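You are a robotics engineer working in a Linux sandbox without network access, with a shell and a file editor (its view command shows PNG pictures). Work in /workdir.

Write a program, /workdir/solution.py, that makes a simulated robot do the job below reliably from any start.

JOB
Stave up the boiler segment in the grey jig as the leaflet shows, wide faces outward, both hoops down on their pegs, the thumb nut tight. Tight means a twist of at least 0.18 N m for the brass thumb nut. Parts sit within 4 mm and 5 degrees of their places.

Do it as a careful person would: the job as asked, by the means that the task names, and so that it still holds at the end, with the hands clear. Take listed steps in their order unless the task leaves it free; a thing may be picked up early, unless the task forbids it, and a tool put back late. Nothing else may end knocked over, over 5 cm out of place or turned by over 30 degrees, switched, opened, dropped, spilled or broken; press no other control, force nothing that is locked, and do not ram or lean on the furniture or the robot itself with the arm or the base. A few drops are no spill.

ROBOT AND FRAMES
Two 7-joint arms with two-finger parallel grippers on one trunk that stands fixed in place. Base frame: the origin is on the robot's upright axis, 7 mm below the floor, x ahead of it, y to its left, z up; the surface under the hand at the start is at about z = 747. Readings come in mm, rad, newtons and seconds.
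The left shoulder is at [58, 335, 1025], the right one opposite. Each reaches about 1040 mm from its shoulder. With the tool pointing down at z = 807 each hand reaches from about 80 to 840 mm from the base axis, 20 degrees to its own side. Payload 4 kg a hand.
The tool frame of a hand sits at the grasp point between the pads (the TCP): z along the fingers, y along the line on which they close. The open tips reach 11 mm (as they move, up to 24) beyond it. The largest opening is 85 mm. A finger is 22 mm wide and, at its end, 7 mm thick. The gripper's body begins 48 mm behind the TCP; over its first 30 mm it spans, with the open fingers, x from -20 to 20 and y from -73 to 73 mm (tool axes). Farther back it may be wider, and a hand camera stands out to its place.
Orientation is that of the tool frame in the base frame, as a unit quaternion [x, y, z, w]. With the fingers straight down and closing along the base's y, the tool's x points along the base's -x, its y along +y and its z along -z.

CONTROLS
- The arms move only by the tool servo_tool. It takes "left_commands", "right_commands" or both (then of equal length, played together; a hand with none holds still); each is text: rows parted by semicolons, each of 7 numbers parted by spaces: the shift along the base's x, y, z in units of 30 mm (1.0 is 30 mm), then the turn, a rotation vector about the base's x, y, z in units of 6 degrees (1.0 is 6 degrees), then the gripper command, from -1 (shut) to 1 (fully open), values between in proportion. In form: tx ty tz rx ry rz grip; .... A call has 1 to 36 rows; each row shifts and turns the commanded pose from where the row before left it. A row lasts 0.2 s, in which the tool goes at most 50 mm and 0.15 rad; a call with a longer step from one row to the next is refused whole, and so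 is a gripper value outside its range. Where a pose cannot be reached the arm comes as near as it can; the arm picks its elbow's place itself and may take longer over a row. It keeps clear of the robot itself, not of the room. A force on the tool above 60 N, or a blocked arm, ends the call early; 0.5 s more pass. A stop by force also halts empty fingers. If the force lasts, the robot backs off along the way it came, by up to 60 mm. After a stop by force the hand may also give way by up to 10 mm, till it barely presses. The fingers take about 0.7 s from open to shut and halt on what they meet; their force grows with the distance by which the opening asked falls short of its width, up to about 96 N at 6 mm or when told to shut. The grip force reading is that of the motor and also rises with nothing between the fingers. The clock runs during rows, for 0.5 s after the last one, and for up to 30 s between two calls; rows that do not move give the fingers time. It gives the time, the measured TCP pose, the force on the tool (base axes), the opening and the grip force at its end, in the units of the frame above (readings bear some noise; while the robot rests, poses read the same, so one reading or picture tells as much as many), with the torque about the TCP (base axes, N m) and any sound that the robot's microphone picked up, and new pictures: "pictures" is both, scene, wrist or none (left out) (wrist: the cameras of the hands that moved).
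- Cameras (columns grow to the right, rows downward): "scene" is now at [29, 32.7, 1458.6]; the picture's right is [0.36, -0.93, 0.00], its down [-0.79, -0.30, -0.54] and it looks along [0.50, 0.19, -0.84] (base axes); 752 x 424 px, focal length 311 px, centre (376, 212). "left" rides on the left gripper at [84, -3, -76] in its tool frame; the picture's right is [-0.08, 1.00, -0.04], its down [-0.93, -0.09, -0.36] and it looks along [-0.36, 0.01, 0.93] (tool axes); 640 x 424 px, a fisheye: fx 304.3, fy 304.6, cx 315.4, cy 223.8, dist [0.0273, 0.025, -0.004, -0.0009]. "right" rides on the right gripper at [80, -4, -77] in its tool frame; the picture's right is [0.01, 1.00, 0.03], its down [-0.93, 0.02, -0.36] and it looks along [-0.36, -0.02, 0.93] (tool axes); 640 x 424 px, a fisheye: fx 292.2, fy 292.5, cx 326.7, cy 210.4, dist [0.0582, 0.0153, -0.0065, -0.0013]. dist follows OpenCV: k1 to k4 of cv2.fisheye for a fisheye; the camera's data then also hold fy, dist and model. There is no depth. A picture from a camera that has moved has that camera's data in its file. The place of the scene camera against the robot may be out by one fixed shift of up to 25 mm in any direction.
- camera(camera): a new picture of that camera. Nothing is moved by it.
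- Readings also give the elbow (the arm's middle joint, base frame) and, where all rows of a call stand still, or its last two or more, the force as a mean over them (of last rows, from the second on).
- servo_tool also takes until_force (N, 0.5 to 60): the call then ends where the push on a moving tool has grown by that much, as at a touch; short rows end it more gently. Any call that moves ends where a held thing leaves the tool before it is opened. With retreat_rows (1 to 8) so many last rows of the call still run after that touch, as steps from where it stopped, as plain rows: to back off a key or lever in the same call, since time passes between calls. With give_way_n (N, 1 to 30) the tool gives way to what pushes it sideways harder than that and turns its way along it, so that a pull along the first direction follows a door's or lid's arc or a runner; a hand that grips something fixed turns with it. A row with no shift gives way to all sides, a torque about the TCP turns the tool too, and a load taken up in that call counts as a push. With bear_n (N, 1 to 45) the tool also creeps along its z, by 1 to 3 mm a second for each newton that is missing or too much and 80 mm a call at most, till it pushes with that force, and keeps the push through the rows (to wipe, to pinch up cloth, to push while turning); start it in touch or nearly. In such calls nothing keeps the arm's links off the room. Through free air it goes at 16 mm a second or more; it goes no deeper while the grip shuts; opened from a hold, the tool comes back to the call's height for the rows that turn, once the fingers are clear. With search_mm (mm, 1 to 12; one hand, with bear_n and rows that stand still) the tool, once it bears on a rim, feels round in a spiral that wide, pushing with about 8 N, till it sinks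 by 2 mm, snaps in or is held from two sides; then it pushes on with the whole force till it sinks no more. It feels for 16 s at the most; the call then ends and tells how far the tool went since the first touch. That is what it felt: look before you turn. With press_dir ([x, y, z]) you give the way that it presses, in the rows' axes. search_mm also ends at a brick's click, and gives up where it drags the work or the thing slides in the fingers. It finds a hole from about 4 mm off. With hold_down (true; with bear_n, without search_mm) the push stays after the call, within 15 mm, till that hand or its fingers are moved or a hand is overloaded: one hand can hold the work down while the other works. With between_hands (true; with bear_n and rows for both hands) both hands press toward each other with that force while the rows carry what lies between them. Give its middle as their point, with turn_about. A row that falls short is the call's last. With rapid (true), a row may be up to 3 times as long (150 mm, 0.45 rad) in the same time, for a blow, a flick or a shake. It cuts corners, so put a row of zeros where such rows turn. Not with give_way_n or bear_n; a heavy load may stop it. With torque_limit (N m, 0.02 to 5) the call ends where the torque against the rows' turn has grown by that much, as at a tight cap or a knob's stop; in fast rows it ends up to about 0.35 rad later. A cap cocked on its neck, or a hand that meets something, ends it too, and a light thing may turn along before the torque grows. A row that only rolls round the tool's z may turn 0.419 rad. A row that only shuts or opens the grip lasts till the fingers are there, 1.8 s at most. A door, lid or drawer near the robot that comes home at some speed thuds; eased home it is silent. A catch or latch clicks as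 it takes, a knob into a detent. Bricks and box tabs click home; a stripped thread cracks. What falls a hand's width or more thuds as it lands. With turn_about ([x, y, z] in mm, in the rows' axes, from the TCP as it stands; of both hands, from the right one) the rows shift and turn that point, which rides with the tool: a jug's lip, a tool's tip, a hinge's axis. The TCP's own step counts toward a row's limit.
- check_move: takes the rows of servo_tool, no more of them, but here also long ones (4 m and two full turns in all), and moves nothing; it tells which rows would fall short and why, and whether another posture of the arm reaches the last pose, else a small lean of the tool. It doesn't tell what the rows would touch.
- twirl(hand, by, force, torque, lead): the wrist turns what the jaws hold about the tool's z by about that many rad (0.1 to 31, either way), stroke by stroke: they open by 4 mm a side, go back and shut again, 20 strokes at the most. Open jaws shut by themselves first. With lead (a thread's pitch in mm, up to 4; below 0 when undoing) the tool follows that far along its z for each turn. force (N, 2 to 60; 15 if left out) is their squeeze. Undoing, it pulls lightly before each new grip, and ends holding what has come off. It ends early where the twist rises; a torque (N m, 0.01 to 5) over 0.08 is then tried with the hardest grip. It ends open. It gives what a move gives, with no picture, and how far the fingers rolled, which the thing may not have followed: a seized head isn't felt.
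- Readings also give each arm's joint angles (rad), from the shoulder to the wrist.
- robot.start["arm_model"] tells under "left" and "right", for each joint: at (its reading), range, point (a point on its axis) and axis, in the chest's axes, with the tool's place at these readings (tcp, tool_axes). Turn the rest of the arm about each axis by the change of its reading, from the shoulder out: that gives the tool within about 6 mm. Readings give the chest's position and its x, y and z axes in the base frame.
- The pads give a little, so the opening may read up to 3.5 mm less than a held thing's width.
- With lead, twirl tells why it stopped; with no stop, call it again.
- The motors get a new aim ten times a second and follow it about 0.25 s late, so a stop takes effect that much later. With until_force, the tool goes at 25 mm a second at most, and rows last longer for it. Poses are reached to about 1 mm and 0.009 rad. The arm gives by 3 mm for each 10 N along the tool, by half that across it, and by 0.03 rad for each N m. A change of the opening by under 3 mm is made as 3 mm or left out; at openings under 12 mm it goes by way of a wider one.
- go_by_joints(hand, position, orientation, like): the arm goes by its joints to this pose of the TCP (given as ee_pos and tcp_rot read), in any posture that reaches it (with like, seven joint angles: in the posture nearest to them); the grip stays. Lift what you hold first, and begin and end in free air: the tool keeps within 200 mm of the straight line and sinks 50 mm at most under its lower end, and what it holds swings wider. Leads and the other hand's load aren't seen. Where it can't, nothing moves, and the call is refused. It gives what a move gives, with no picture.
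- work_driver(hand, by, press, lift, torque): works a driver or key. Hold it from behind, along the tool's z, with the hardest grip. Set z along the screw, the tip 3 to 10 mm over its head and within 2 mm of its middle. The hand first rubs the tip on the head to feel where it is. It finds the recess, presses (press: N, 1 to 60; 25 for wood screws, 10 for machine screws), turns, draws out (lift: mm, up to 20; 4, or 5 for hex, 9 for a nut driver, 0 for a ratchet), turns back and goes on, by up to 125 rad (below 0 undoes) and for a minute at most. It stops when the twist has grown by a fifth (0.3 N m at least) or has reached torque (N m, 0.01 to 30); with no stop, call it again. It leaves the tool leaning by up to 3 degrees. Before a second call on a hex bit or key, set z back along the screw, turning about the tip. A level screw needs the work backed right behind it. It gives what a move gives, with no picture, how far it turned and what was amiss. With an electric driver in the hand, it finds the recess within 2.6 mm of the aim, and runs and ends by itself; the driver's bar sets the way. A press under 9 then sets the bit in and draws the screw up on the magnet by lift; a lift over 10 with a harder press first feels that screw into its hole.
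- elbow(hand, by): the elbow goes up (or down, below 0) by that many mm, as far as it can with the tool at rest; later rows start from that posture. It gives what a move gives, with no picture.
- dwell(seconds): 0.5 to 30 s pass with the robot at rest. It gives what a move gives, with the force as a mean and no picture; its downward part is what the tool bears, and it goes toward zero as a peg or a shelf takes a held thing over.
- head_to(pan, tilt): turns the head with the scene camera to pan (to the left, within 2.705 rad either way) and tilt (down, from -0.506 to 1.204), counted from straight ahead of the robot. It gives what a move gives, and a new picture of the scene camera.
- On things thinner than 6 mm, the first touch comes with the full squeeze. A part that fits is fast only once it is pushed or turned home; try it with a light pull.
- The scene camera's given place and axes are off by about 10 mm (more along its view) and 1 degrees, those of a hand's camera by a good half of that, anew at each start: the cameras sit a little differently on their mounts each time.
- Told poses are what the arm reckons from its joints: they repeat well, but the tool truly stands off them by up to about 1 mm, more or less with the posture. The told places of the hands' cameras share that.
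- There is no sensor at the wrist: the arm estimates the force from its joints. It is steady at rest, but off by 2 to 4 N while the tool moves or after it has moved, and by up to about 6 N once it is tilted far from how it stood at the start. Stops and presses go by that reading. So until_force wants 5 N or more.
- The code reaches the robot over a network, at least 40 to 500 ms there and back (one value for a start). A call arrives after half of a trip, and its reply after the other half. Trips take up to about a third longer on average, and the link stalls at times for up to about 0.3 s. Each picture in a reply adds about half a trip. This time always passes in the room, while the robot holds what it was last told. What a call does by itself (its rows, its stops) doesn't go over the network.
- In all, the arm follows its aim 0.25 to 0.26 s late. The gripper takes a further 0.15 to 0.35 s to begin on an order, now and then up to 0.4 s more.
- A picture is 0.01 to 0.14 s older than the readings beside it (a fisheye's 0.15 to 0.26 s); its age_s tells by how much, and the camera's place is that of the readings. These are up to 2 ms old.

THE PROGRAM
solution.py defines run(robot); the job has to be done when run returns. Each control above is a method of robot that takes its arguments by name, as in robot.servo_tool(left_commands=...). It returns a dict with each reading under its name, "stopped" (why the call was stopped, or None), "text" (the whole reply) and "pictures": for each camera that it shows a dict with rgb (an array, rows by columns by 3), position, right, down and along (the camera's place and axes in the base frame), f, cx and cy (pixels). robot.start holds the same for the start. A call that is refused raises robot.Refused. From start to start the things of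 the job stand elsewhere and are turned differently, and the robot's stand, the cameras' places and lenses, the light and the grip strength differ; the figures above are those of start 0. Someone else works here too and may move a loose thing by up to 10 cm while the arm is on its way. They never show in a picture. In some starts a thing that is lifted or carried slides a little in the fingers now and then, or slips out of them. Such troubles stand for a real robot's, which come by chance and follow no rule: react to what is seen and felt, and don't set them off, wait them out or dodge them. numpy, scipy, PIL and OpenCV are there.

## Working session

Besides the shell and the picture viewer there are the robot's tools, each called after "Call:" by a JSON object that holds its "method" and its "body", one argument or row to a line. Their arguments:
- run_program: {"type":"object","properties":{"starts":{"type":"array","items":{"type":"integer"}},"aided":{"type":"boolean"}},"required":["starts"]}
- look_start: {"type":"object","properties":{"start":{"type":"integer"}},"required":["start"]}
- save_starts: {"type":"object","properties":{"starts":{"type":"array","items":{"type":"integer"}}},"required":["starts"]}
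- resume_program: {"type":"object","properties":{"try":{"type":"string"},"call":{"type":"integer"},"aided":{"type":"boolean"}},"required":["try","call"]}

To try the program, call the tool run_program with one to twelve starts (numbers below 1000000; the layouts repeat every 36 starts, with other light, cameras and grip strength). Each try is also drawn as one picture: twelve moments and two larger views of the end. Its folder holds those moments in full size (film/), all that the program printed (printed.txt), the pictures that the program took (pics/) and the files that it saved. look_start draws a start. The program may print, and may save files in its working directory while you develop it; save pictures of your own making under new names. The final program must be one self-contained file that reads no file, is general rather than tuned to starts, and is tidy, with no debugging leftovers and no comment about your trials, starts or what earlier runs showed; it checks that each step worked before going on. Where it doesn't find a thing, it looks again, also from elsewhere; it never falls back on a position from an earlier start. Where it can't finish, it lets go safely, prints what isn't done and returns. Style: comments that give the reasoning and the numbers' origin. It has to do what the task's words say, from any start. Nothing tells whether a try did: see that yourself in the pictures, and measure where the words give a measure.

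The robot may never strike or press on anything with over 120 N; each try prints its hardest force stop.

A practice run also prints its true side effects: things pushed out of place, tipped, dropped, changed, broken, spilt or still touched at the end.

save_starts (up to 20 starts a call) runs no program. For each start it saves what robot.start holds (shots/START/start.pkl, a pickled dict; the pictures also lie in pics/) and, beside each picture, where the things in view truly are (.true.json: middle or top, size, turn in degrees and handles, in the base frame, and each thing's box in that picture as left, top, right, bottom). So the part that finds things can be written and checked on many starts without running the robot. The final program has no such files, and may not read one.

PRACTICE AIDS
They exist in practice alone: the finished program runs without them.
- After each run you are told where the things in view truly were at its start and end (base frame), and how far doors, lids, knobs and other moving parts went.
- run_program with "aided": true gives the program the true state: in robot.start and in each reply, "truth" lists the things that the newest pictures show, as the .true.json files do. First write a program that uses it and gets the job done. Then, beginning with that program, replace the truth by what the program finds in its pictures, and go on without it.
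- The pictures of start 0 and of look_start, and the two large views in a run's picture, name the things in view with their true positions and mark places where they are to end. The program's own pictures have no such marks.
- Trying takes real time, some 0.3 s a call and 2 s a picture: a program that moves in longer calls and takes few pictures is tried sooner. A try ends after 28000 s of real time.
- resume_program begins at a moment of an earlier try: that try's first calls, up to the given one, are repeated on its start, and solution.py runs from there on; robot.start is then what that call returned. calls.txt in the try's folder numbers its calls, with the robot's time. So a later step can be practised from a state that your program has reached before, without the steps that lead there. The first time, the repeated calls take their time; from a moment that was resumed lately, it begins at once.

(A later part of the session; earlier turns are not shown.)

View /tmp/v/e.png

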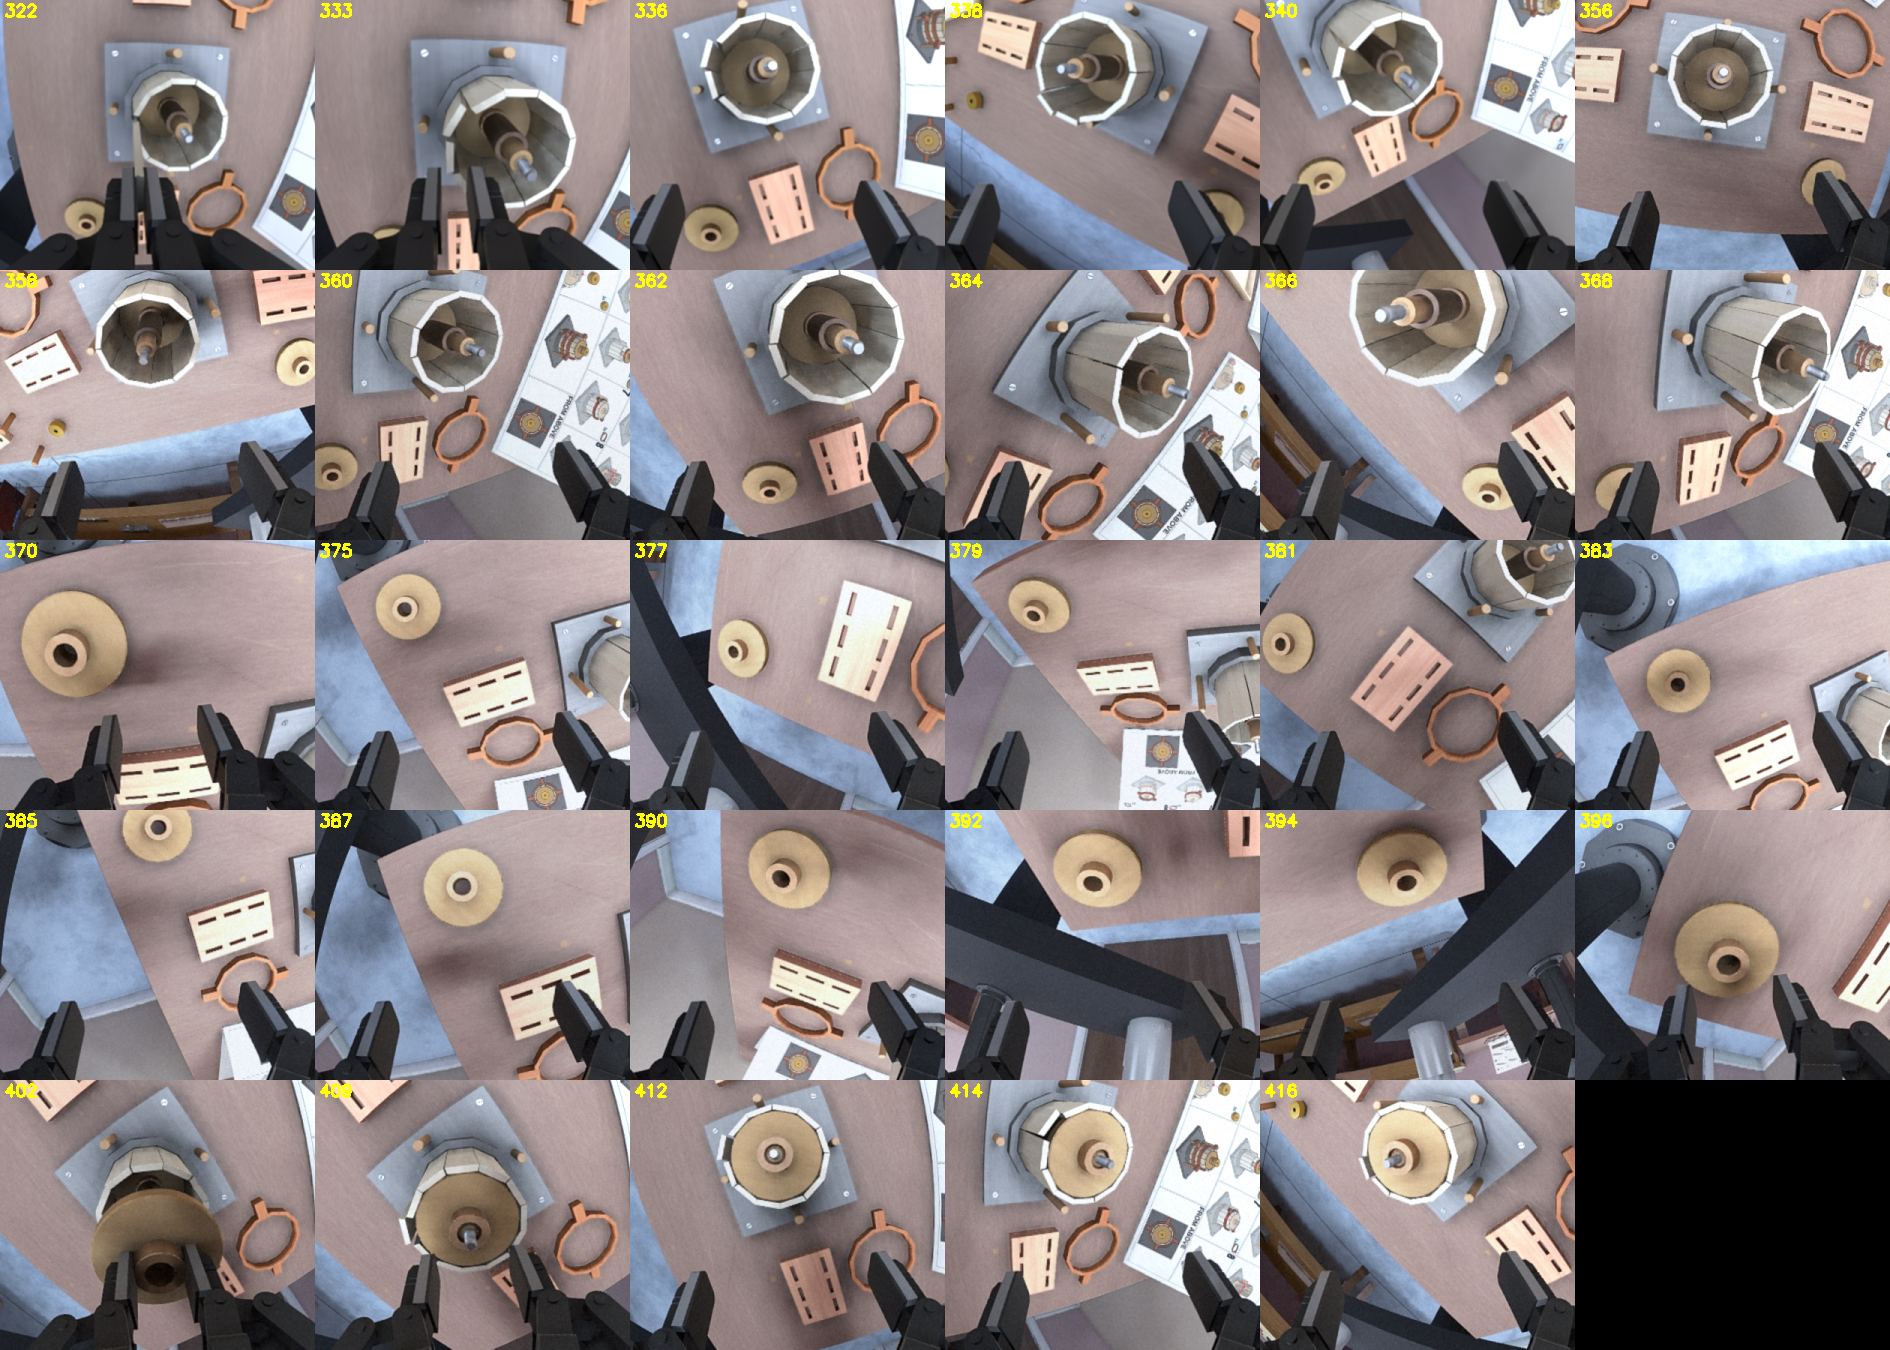

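View /tmp/v/f.png

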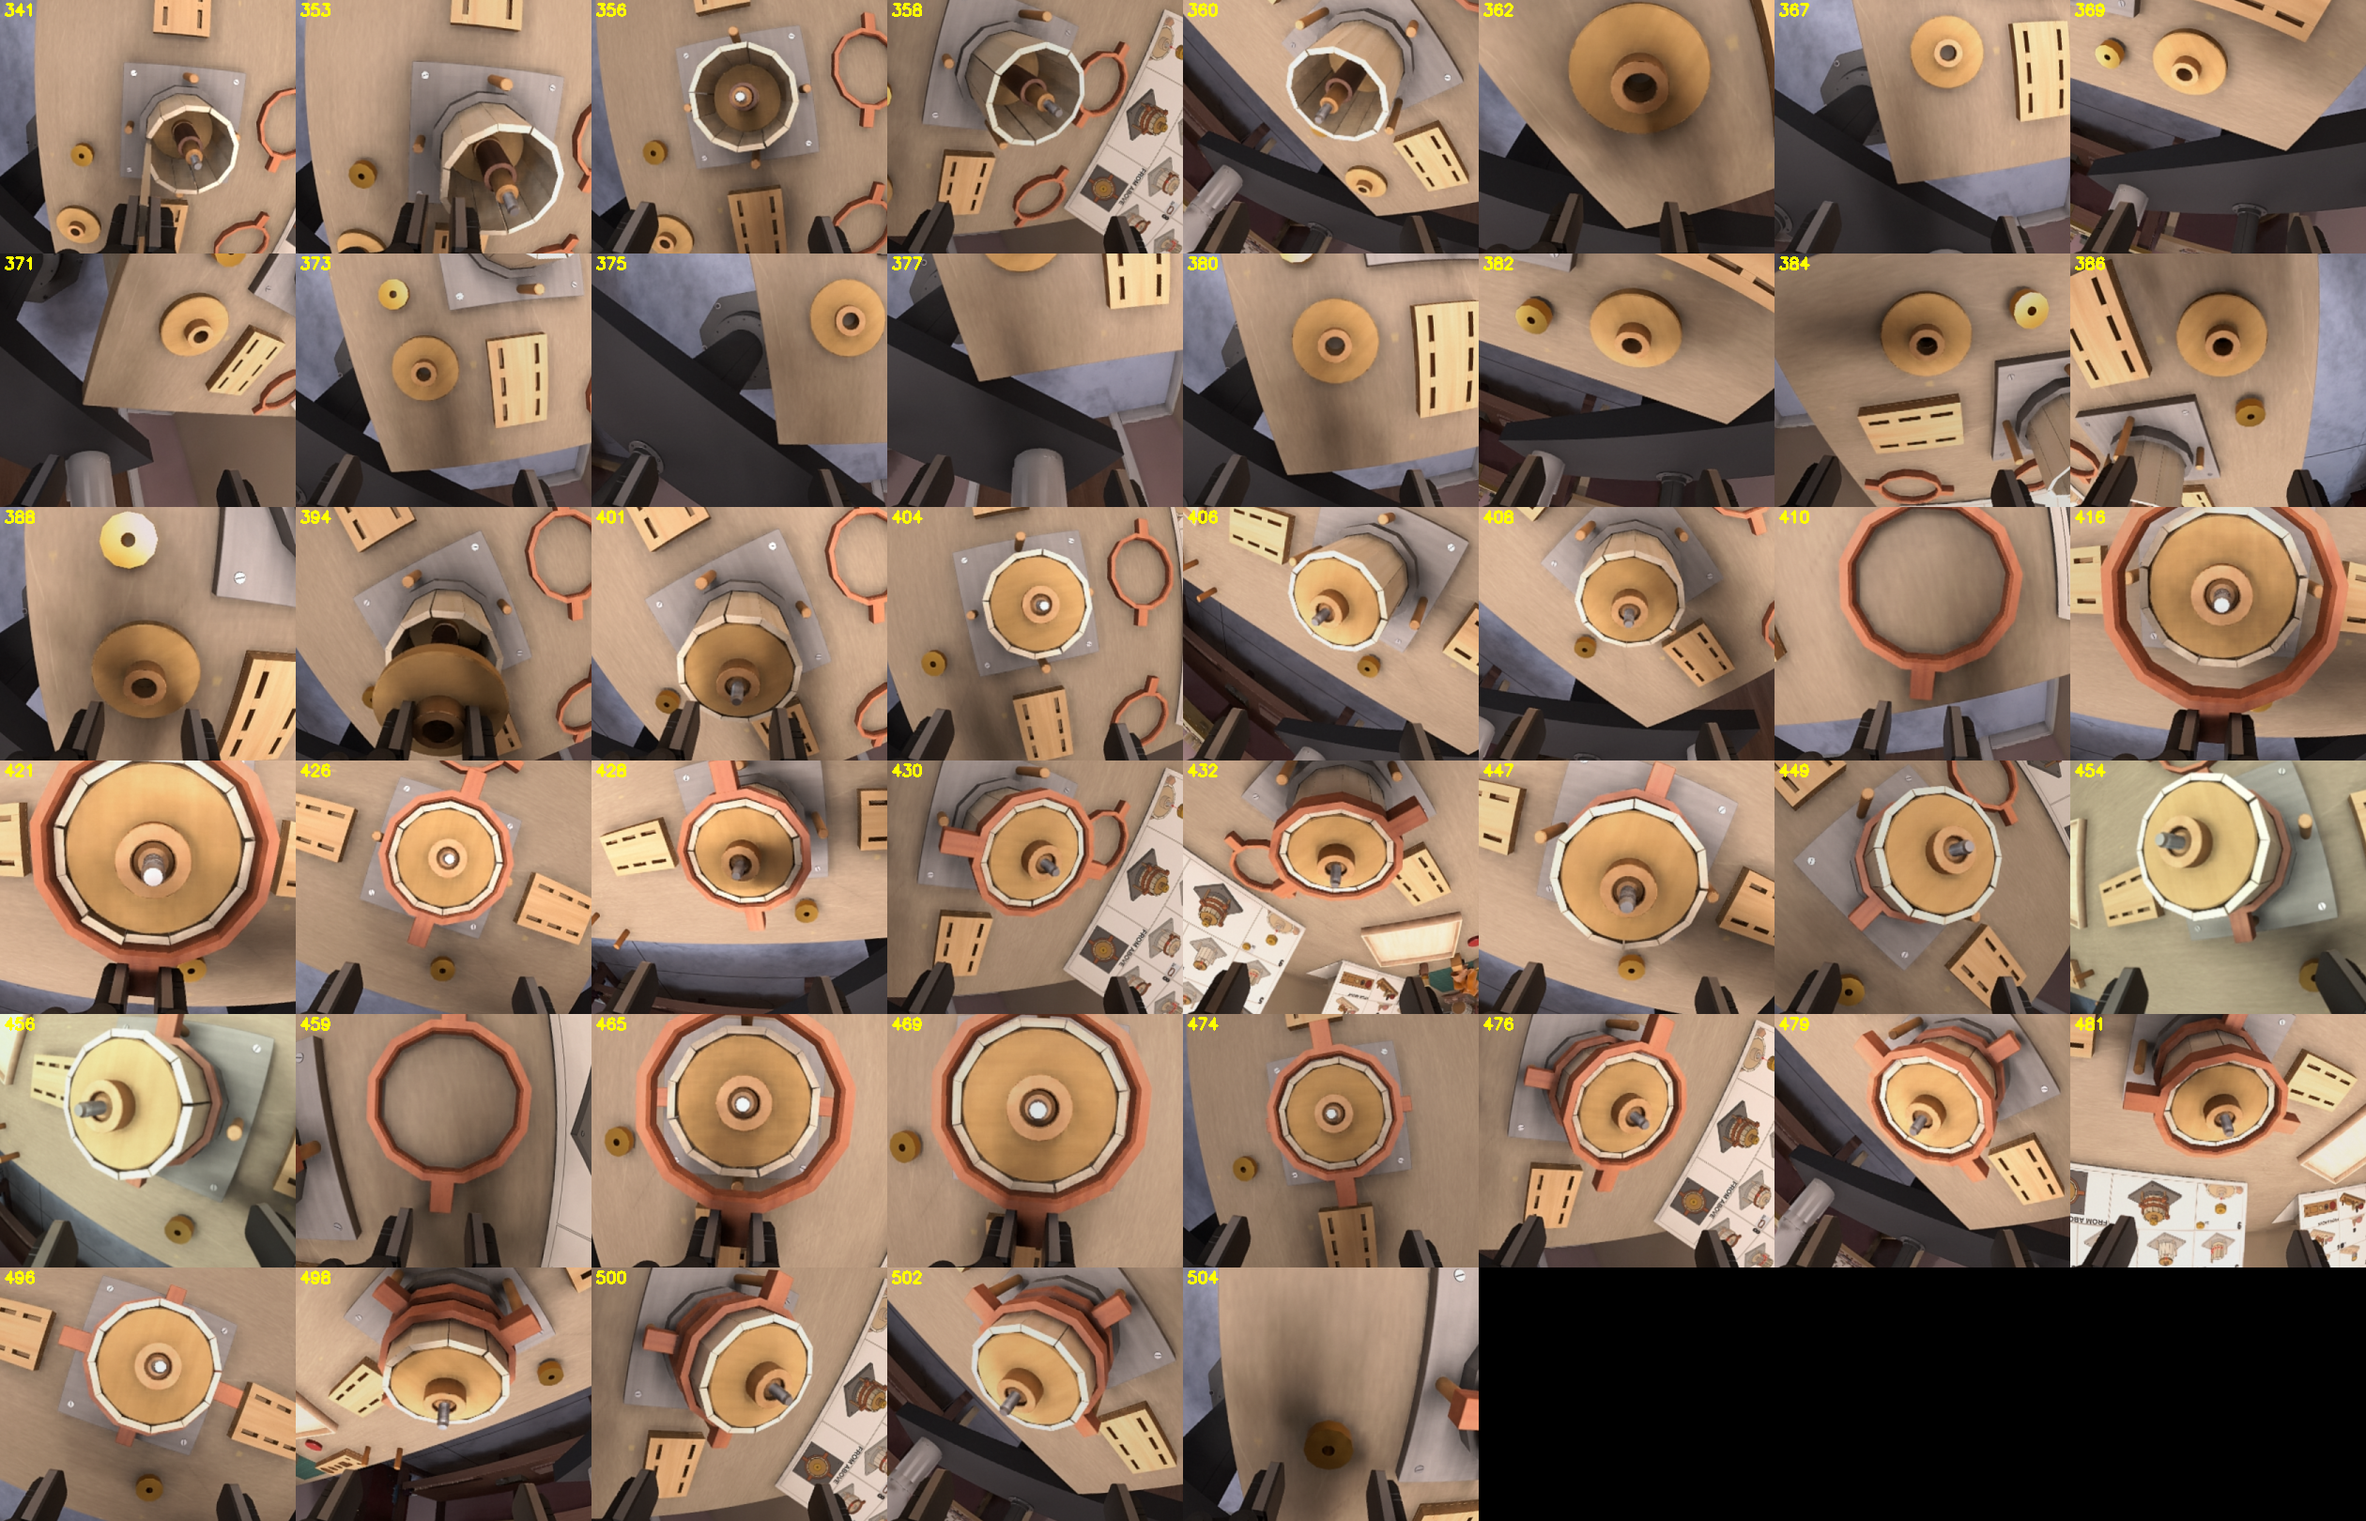

